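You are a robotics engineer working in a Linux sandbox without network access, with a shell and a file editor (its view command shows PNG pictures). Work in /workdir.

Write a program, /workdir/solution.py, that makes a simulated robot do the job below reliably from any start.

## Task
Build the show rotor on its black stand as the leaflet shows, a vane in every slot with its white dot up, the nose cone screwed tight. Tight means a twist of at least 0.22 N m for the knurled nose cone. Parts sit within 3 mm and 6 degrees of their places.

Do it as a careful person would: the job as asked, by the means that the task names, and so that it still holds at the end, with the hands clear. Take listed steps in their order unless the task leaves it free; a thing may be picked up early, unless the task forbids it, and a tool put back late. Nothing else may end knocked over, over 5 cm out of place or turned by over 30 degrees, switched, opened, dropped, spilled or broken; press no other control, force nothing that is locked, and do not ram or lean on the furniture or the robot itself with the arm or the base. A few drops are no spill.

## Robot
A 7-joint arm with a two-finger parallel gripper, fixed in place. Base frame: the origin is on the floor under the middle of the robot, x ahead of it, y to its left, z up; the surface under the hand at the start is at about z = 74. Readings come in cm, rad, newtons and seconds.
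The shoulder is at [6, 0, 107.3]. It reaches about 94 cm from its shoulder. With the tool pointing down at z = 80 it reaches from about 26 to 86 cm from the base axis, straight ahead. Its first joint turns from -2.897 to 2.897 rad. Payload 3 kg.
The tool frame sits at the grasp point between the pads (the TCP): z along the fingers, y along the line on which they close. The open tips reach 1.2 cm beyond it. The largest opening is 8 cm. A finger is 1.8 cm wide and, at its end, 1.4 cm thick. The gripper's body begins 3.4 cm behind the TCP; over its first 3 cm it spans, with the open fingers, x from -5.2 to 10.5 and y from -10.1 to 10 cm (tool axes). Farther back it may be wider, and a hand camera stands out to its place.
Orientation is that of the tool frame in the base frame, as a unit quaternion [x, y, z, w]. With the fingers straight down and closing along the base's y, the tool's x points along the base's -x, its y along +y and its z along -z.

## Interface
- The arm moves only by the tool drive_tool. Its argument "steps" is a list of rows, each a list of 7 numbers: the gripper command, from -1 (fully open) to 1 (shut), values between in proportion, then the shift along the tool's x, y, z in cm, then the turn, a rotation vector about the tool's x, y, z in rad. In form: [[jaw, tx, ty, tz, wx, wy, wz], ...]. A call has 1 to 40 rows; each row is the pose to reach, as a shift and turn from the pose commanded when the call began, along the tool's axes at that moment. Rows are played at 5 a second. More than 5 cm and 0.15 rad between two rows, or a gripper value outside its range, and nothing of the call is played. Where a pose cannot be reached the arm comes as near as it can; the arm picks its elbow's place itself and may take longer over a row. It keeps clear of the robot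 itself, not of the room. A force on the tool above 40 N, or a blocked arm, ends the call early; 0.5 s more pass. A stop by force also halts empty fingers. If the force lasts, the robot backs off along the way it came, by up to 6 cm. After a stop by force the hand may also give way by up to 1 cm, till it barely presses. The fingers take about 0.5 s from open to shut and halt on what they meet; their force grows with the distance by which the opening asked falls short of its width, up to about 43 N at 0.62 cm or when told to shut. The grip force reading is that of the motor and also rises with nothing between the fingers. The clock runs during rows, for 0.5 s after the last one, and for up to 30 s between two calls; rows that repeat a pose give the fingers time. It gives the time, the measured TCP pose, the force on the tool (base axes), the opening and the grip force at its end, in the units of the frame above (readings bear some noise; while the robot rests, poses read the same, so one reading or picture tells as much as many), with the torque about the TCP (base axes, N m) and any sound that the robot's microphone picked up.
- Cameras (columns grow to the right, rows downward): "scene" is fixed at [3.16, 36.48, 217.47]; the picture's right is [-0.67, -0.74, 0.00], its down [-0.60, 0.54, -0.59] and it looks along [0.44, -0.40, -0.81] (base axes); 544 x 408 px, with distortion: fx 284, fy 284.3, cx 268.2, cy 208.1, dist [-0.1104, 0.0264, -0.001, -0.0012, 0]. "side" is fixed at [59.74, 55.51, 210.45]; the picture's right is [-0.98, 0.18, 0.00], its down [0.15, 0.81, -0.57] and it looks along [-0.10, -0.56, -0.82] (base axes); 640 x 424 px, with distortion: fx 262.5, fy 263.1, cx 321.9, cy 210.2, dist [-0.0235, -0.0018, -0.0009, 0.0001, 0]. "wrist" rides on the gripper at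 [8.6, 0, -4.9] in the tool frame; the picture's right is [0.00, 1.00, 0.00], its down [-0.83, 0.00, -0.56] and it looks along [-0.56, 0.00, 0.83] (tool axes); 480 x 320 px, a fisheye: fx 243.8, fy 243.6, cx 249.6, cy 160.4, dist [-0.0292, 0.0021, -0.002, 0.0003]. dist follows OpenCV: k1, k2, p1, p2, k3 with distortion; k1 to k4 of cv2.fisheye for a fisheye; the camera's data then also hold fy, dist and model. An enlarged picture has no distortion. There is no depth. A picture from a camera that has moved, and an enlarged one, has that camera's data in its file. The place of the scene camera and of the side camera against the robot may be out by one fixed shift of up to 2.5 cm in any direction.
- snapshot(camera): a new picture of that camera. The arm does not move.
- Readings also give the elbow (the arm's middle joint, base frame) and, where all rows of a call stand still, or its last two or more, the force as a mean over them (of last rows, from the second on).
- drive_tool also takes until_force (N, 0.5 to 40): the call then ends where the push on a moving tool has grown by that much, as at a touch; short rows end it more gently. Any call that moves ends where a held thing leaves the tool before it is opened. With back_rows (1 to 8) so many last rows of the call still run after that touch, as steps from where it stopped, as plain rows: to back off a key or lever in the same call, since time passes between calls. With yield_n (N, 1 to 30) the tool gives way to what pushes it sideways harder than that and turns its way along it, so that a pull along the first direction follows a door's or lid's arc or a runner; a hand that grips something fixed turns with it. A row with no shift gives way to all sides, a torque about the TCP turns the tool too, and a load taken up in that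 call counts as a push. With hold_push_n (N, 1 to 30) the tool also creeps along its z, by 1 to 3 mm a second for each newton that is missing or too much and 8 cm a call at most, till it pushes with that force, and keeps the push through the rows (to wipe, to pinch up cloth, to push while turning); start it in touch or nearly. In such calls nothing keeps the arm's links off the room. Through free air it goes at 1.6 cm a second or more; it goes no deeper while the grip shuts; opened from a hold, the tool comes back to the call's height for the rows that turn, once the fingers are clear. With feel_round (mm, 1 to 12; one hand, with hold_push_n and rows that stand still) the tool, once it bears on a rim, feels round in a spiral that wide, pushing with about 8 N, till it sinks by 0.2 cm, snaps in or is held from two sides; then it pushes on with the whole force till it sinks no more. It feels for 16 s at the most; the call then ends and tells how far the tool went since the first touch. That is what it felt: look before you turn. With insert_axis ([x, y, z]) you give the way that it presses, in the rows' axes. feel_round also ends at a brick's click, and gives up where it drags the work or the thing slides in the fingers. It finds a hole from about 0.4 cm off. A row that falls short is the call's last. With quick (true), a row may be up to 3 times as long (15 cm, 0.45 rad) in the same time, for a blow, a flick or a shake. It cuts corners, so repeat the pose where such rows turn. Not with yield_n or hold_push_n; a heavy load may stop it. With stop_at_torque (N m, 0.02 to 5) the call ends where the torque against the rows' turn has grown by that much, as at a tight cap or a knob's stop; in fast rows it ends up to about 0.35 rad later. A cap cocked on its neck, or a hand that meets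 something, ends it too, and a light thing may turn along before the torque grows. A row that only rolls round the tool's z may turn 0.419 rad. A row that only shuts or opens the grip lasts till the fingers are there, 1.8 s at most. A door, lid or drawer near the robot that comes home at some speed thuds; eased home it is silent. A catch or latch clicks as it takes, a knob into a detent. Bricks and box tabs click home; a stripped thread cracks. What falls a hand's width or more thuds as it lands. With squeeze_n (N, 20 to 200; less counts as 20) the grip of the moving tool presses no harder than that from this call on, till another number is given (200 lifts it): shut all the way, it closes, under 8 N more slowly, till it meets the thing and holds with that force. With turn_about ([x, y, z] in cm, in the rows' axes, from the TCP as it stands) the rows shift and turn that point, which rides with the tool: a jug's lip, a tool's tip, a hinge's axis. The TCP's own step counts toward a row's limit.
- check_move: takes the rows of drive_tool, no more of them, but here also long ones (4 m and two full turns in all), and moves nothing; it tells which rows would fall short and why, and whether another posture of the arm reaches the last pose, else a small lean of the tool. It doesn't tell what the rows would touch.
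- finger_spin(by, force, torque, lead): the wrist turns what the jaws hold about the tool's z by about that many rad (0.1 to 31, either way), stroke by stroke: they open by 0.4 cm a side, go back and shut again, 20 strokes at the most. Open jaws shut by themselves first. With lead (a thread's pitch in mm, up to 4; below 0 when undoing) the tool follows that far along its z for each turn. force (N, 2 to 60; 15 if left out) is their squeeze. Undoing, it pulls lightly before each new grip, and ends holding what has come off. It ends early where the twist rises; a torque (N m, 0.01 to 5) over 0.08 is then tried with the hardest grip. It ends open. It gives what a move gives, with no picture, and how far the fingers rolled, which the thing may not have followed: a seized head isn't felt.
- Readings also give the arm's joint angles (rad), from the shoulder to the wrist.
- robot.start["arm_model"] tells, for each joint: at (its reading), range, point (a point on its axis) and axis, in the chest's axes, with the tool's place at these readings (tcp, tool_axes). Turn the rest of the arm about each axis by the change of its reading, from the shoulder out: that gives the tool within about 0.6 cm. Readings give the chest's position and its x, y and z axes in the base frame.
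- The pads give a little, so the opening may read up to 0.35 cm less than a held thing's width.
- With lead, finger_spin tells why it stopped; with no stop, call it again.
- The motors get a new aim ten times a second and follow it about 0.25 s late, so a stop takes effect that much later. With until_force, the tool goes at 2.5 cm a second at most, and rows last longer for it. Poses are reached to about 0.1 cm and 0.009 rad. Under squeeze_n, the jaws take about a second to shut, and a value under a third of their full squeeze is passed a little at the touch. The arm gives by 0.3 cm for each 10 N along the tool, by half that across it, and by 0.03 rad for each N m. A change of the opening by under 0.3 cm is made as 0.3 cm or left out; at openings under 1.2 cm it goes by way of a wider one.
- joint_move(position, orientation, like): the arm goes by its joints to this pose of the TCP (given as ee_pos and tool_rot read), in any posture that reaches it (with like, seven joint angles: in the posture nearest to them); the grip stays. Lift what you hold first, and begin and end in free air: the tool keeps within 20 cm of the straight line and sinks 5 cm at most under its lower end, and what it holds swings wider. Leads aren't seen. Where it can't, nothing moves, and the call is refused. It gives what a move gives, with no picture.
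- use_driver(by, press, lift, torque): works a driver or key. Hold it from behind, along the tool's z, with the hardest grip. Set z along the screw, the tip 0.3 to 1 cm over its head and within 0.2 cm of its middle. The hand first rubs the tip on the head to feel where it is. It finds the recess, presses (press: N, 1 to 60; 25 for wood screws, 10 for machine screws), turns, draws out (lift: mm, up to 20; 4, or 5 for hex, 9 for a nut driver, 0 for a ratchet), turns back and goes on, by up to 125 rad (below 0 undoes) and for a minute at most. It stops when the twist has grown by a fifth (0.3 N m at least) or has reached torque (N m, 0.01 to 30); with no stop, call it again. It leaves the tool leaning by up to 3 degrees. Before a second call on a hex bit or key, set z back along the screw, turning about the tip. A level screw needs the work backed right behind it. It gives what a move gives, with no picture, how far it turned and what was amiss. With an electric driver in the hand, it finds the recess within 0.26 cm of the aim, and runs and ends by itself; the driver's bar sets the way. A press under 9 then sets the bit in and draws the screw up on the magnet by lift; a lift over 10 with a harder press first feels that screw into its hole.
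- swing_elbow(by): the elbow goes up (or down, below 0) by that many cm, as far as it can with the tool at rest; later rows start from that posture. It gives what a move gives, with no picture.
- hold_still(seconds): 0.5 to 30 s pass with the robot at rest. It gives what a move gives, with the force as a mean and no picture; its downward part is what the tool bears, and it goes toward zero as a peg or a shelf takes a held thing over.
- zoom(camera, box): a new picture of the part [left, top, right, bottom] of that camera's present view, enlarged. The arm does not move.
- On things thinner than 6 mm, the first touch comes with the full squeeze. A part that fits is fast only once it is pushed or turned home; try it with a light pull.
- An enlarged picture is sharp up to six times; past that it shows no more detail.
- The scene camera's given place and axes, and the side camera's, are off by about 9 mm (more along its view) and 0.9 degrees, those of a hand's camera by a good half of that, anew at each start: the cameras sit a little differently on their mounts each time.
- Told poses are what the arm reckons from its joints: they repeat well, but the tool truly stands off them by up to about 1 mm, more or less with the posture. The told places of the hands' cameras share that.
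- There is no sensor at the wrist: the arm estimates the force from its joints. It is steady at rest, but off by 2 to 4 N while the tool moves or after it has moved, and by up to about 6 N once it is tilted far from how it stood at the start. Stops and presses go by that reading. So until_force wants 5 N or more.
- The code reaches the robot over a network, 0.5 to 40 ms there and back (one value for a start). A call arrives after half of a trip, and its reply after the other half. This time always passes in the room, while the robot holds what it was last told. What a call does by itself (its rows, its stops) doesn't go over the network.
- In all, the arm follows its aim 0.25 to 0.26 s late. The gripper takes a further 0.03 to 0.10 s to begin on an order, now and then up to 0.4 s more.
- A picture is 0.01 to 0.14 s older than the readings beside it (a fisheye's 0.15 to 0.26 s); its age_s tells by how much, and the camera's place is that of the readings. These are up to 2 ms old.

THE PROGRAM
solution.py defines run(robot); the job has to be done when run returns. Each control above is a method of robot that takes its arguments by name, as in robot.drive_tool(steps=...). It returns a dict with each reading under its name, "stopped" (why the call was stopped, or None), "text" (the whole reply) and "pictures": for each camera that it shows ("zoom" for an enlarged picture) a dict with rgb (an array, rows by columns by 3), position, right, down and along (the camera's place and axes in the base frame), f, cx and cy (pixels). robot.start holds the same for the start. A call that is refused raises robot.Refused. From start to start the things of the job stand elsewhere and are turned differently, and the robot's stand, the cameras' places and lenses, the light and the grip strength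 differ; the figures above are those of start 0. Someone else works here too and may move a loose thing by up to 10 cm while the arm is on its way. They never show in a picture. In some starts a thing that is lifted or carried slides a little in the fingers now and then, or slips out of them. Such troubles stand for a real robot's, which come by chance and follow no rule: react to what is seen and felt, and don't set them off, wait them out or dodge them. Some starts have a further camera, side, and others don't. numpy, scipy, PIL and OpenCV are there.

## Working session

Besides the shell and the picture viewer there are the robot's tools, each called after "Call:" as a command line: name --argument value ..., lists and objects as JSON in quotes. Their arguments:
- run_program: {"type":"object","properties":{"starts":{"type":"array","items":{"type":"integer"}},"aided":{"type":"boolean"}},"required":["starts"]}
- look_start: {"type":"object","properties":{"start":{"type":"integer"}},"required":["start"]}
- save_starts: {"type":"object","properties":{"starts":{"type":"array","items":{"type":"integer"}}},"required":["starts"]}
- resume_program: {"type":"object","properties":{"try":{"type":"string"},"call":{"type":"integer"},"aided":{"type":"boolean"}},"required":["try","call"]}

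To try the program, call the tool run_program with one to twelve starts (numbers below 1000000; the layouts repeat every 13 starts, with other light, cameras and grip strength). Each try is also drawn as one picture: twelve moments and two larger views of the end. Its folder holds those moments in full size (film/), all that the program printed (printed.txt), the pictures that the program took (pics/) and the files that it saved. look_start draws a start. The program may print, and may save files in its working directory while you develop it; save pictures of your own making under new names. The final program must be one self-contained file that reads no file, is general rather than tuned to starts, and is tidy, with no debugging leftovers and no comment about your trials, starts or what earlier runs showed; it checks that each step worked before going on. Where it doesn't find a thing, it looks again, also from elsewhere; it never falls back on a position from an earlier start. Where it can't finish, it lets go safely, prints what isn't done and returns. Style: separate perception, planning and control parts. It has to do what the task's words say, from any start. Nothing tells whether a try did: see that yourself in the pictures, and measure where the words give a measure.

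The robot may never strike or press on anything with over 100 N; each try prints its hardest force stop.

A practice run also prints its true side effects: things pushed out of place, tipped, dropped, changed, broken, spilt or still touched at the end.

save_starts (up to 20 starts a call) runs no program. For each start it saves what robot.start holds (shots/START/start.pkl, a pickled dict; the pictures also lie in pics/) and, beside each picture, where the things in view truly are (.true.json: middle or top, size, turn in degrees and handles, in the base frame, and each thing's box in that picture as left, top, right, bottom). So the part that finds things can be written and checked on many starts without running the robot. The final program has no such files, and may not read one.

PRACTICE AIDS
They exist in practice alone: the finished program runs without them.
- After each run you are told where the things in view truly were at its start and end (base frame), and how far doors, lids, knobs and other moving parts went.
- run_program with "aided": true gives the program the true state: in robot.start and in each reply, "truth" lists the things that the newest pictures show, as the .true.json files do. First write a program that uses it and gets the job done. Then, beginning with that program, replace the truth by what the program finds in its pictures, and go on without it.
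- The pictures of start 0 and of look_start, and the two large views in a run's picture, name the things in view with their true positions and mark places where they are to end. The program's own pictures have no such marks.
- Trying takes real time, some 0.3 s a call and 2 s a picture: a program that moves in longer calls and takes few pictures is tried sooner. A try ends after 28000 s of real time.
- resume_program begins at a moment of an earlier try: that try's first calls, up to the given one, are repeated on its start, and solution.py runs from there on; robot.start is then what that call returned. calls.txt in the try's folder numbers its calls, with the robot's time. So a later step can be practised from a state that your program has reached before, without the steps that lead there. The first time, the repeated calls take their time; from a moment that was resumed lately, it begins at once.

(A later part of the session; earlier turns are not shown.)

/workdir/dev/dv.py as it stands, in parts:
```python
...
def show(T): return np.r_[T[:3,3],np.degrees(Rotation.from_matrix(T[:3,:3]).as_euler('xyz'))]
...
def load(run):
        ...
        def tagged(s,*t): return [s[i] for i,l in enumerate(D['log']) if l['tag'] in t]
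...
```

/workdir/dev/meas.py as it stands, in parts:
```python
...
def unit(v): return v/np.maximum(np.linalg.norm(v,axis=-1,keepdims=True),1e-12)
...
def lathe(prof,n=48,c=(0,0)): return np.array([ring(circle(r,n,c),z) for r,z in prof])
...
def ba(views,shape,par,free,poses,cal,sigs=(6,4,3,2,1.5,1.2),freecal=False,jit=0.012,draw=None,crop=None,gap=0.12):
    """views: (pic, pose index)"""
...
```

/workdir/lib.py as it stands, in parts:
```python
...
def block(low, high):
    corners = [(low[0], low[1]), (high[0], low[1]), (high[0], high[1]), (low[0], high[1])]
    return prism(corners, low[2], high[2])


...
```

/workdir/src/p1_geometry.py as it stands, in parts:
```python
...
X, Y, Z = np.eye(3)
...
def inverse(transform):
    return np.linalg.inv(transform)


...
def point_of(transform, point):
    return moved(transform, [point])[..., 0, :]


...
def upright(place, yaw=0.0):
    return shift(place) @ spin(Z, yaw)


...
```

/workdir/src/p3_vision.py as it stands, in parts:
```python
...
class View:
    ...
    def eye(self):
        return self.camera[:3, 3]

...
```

View /workdir/v.png

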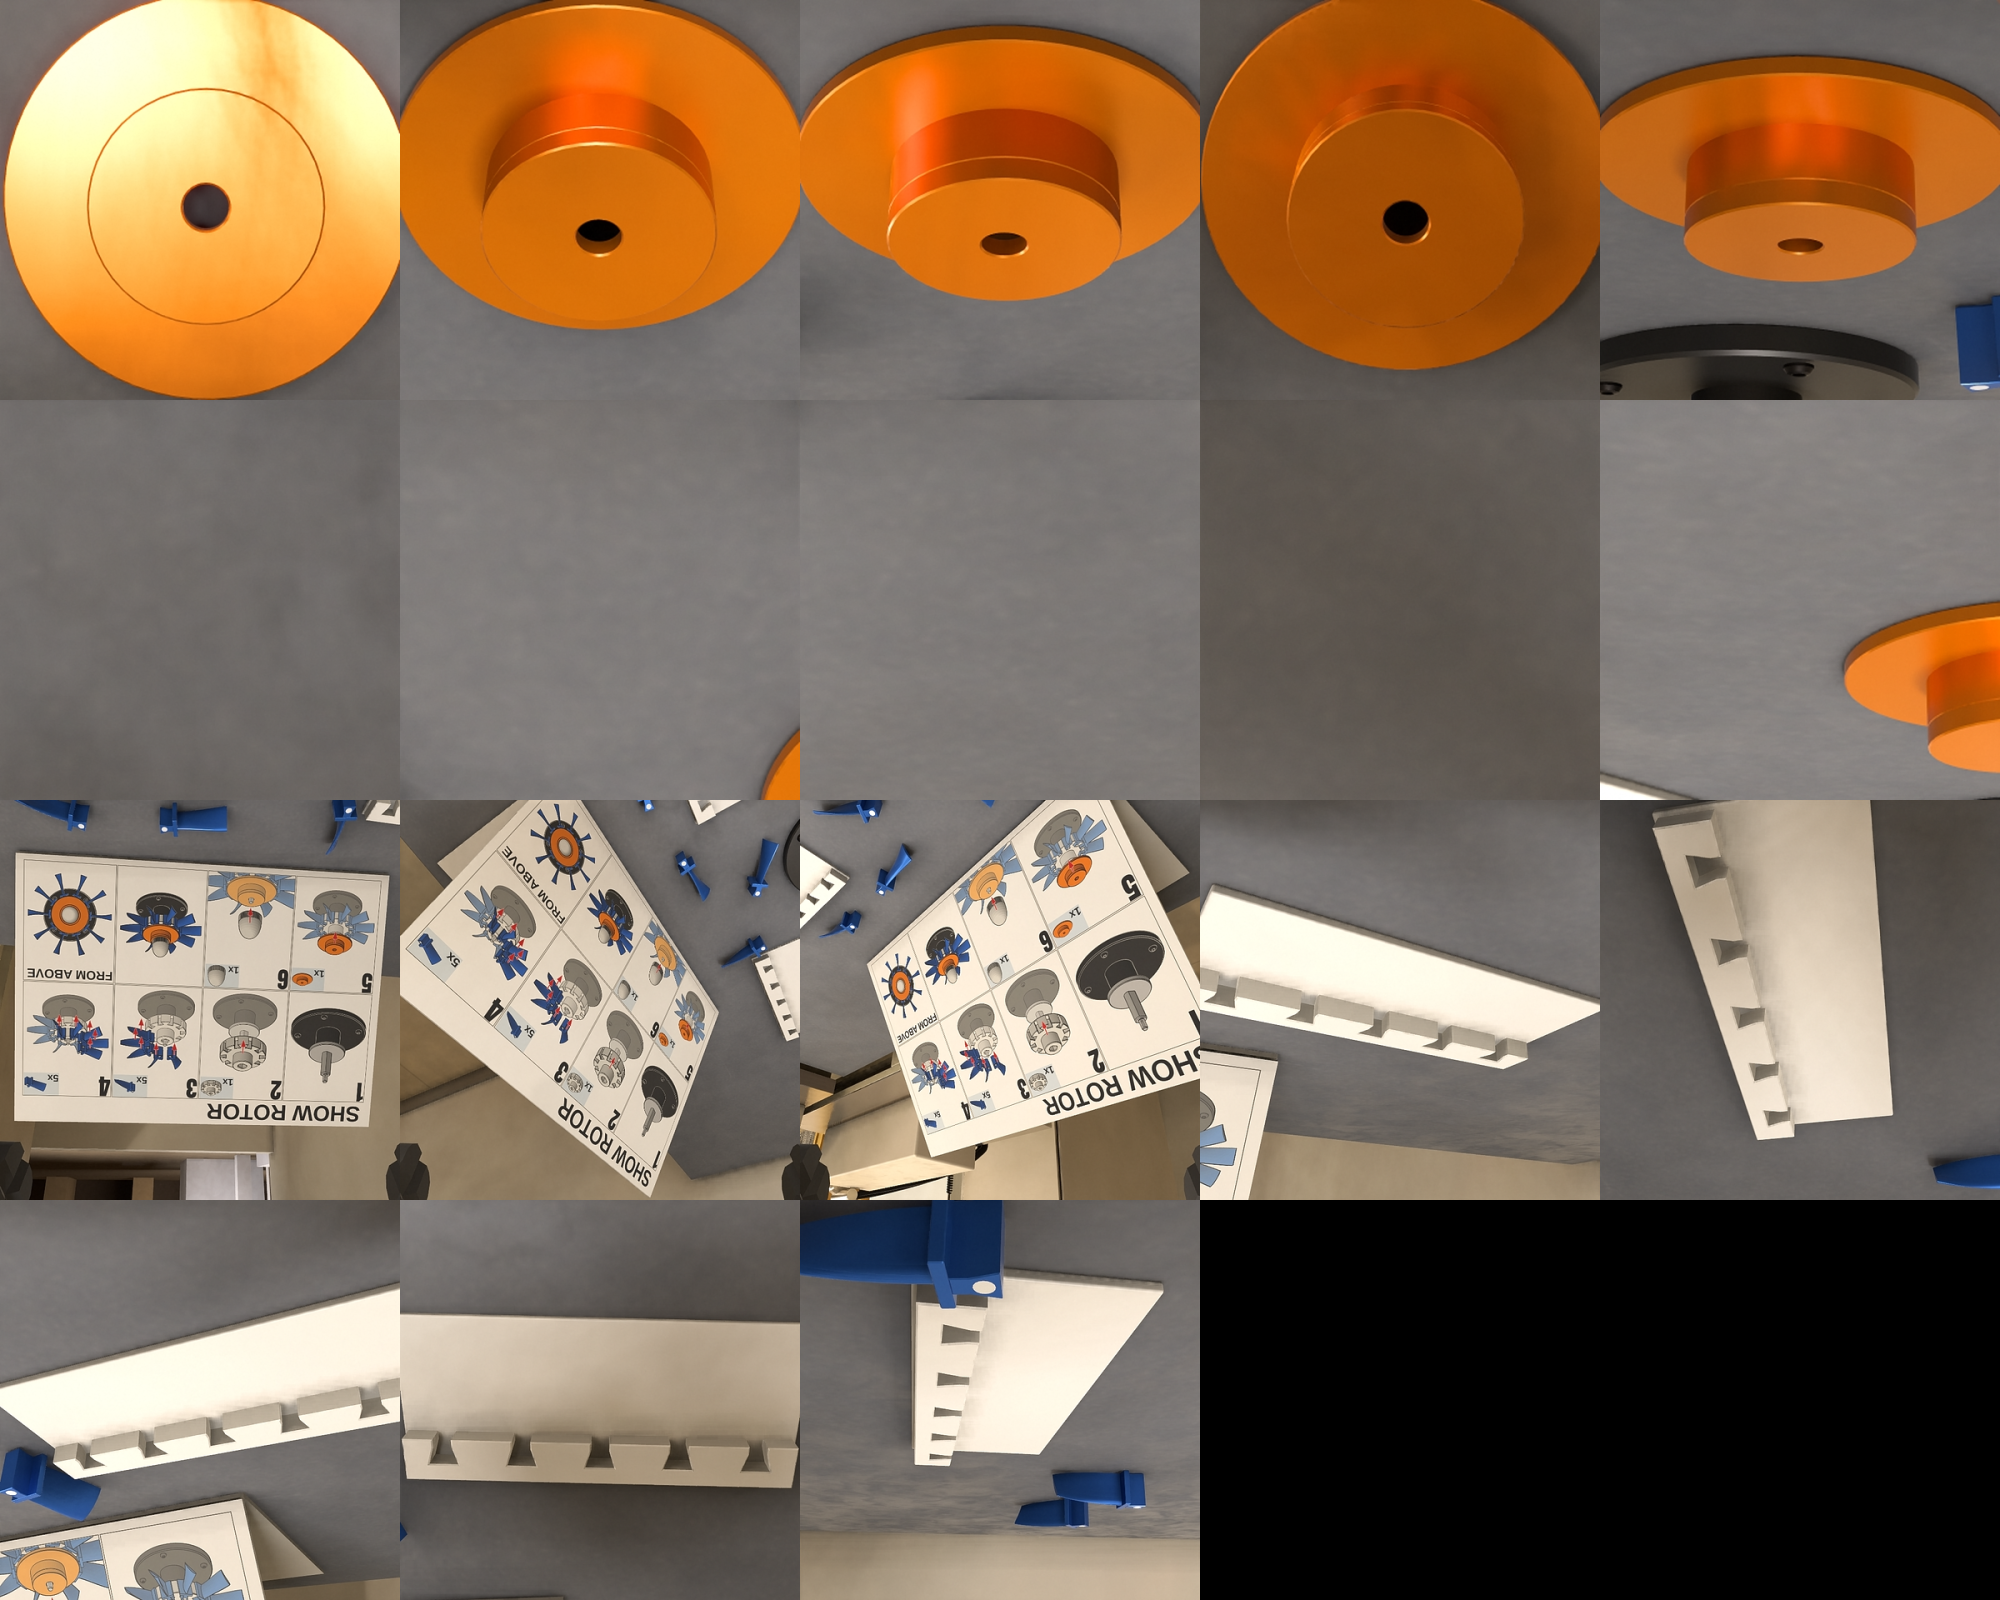

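```bash
cd /workdir && cat > dev/t12.py <<'EOF'
from dv import *
import meas
D,L=load('008')
def pic(v): C=v.camera; return dict(rgb=v.rgb,position=C[:3,3],right=C[:3,0],down=C[:3,1],along=C[:3,2],f=v.focal,cx=v.centre[0],cy=v.centre[1])
def po(T): s=show(T); s[3:]=np.radians(s[3:]); return [s]
th=D['things']; get=lambda n:[T for m,T in th if m==n]
cal=np.zeros(6)
def plate(p): return [(meas.lathe([(p['R'],0),(p['R'],p['h']-p['c']),(p['R']-p['c'],p['h']),(p['hr'],p['h']),(p['hr'],p['H']-p['hc']),(p['hr']-p['hc'],p['H']),(p['br']+p['bc'],p['H']),(p['br'],p['H']-p['bc']),(p['br'],p['bz'])],64),(0,0))]
V=[(pic(v),0) for v in L.tagged('plate')]
par=dict(R=4.3,h=0.3,c=0.04,hr=2.37,H=2.1,hc=0.04,br=0.45,bc=0.04,bz=1.6)
par,P,_=meas.ba(V,plate,par,['h','hr','br','H','R','bz'],po(get('plate')[0]),cal,sigs=(8,5,4,3,2,1.5),jit=0.005)
par,P,_=meas.ba(V,plate,par,list(par),P,cal,sigs=(2,1.5,1.2),draw=[0,1,4],jit=0.005); a=cv2.imread('v.png')
def leaf(p): return [(np.array([block((0,-p['w'],0),(2*p['d'],p['w'],0))[0],block((p['d']-.05,-p['w'],p['H']),(p['d']+.05,p['w'],p['H']))[0]]),(1,1))]
V=[(pic(v),0) for v in L.tagged('leaflet')]; print(show(get('leaflet')[0]))
par,P,_=meas.ba(V,leaf,dict(w=21.,d=9.5,H=26.6),['w','d','H'],po(get('leaflet')[0]),cal,sigs=(20,15,10,8,5,4,3,2,1.5),draw=[0,1,2],gap=0.6,jit=0.005); b=cv2.imread('v.png')
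def holder(p): return [(np.array(block((-p['x'],-p['y'],0),(p['x'],p['y'],p['h']))),(1,1)),(np.array(block((p['r0'],-p['ry'],p['h']),(p['r1'],p['ry'],p['H']))),(1,1))]
V=[(pic(v),0) for v in L.tagged('holder')]
par,P,_=meas.ba(V,holder,dict(x=3.9,y=9.2,h=.4,r0=2.,r1=3.8,ry=9.2,H=1.4),['x','y','h','r0','r1','ry','H'],po(get('holder')[0]),cal,sigs=(10,8,5,4,3,2,1.5),draw=[0,1,4],gap=0.25,jit=0.005); c=cv2.imread('v.png')
cv2.imwrite('v.png',cv2.resize(np.vstack([a,b,c]),None,fx=.7,fy=.7,interpolation=cv2.INTER_AREA))
EOF
python3 dev/t12.py | grep -v ^sig
```

```text
{'h': 0.36, 'hr': 2.4, 'br': 0.463, 'H': 2.04, 'R': 4.403, 'bz': 1.626}
poses [[48.055 -0.976 74.048  0.068 -0.028  0.374]]
cal [ 0. -0. -0.  0.  0.  0.] jit 0.0085
{'R': 4.4, 'h': 0.361, 'c': 0.034, 'hr': 2.4, 'H': 2.043, 'hc': 0.043, 'br': 0.465, 'bc': 0.033, 'bz': 1.627}
poses [[48.055 -0.976 74.045  0.076 -0.041  0.392]]
cal [ 0. -0. -0.  0.  0.  0.] jit 0.0081
[81.485 13.132 74.027 -0.01  -0.002  6.11 ]
{'w': 20.482, 'd': 8.933, 'H': 27.163}
poses [[81.095 12.968 74.074 -1.514  3.293  3.881]]
cal [-0.  0.  0.  0. -0. -0.] jit 0.0008
{'x': 3.823, 'y': 9.209, 'h': 0.264, 'r0': 1.702, 'r1': 3.779, 'ry': 9.01, 'H': 1.217}
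poses [[67.31  36.069 74.126  0.117 -0.504  0.086]]
cal [0. 0. 0. 0. 0. 0.] jit 0.0028
```

View /workdir/v.png

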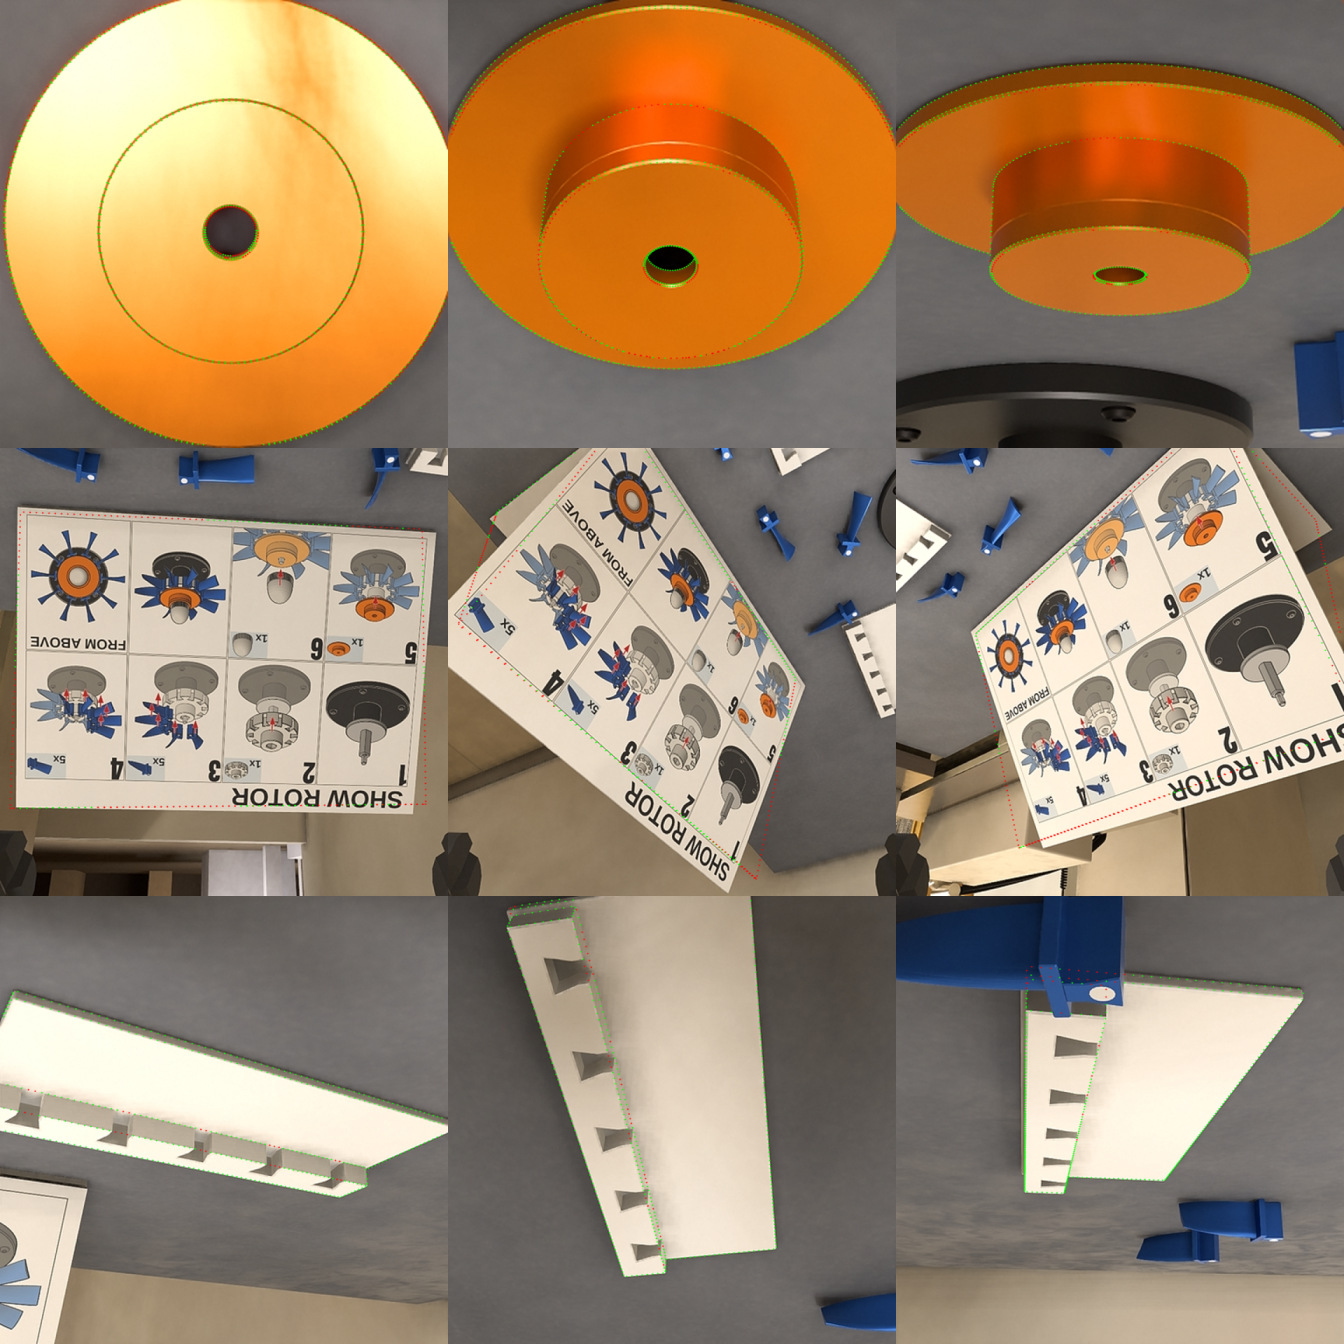

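```bash
cd /workdir && cat > dev/t13.py <<'EOF'
from dv import *
import meas
D,L=load('008'); V=L.tagged('leaflet')
def tri(pts,z=None):
    A=[];b=[]
    for i,(u,v) in pts.items():
        w=V[i];C=w.camera; d=unit(C[:3,:3]@np.r_[(np.array([u,v])*480/448-w.centre)/w.focal,1]);M=np.eye(3)-np.outer(d,d);A.append(M);b.append(M@w.eye)
    if z: A.append(Z[None]*10); b.append([z*10])
    return np.linalg.lstsq(np.vstack(A),np.concatenate(b),rcond=None)[0]
F=inverse(upright((90,13.9,74),np.radians(4)))
for p in (tri({0:(17,59),2:(75,185)}),tri({0:(437,84),1:(356,236)}),tri({0:(15,359),1:(6,164),2:(144,400)}),tri({0:(414,366),1:(281,445)}),tri({1:(42,70)},74),tri({2:(434,81)},74)): print(point_of(F,p))
def pic(v): C=v.camera; return dict(rgb=v.rgb,position=C[:3,3],right=C[:3,0],down=C[:3,1],along=C[:3,2],f=v.focal,cx=v.centre[0],cy=v.centre[1])
def stand(p):
    o=meas.stand(p)[:3]
    for k in range(4):
        a=np.pi/4+k*np.pi/2; o.append((meas.lathe([(p['bs'],p['h']),(p['bs'],p['h']+p['b0']),(p['b2'],p['h']+p['bh']),(p['b3'],p['h']+p['bh'])],16,(p['br']*np.cos(a),p['br']*np.sin(a))),(0,1)))
    return o
par=dict(R=6.2,h=1.0,c=0.15,pr=2.0,f0=4.45,fr=3,f1=5.,fc=0.07,sr=0.8,sh=0.65,s1=9.13,sz=0.13,sc=0.13,tr=0.39,t1=10.53,tc=0.09,ba=0,bs=0.46,b0=.1,b2=.32,b3=.18,bh=0.28,br=5.03)
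s=show(D['things'][0][1]); s[3:]=np.radians(s[3:]); V=[(pic(v),0) for v in L.tagged('cal')]
meas.ba(V,stand,par,[k for k in par if k not in('ba','R','pr')],[s],np.zeros(6),sigs=(3,2,2,1.5,1.2,1.2),draw=[0,1,2,3,4,5],jit=0.01,freecal=True)
EOF
python3 dev/t13.py | grep -v ^sig
```

```text
[ -9.439 -20.965   0.556]
[-9.711 21.209  0.374]
[  3.326 -20.097  26.452]
[ 5.125 21.289 26.629]
[  9.808 -20.725   0.   ]
[ 9.577 21.042 -0.   ]
{'h': 0.982, 'c': 0.144, 'f0': 4.407, 'fr': 3.0, 'f1': 4.971, 'fc': 0.072, 'sr': 0.802, 'sh': 0.65, 's1': 9.091, 'sz': 0.138, 'sc': 0.117, 'tr': 0.398, 't1': 10.5, 'tc': 0.1, 'bs': 0.476, 'b0': 0.02, 'b2': 0.322, 'b3': 0.18, 'bh': 0.198, 'br': 5.041}
poses [[57.487 16.054 74.054  0.015 -0.051 90.055]]
cal [-0.004  0.011  0.005  0.001  0.     0.   ] jit 0.0051
```

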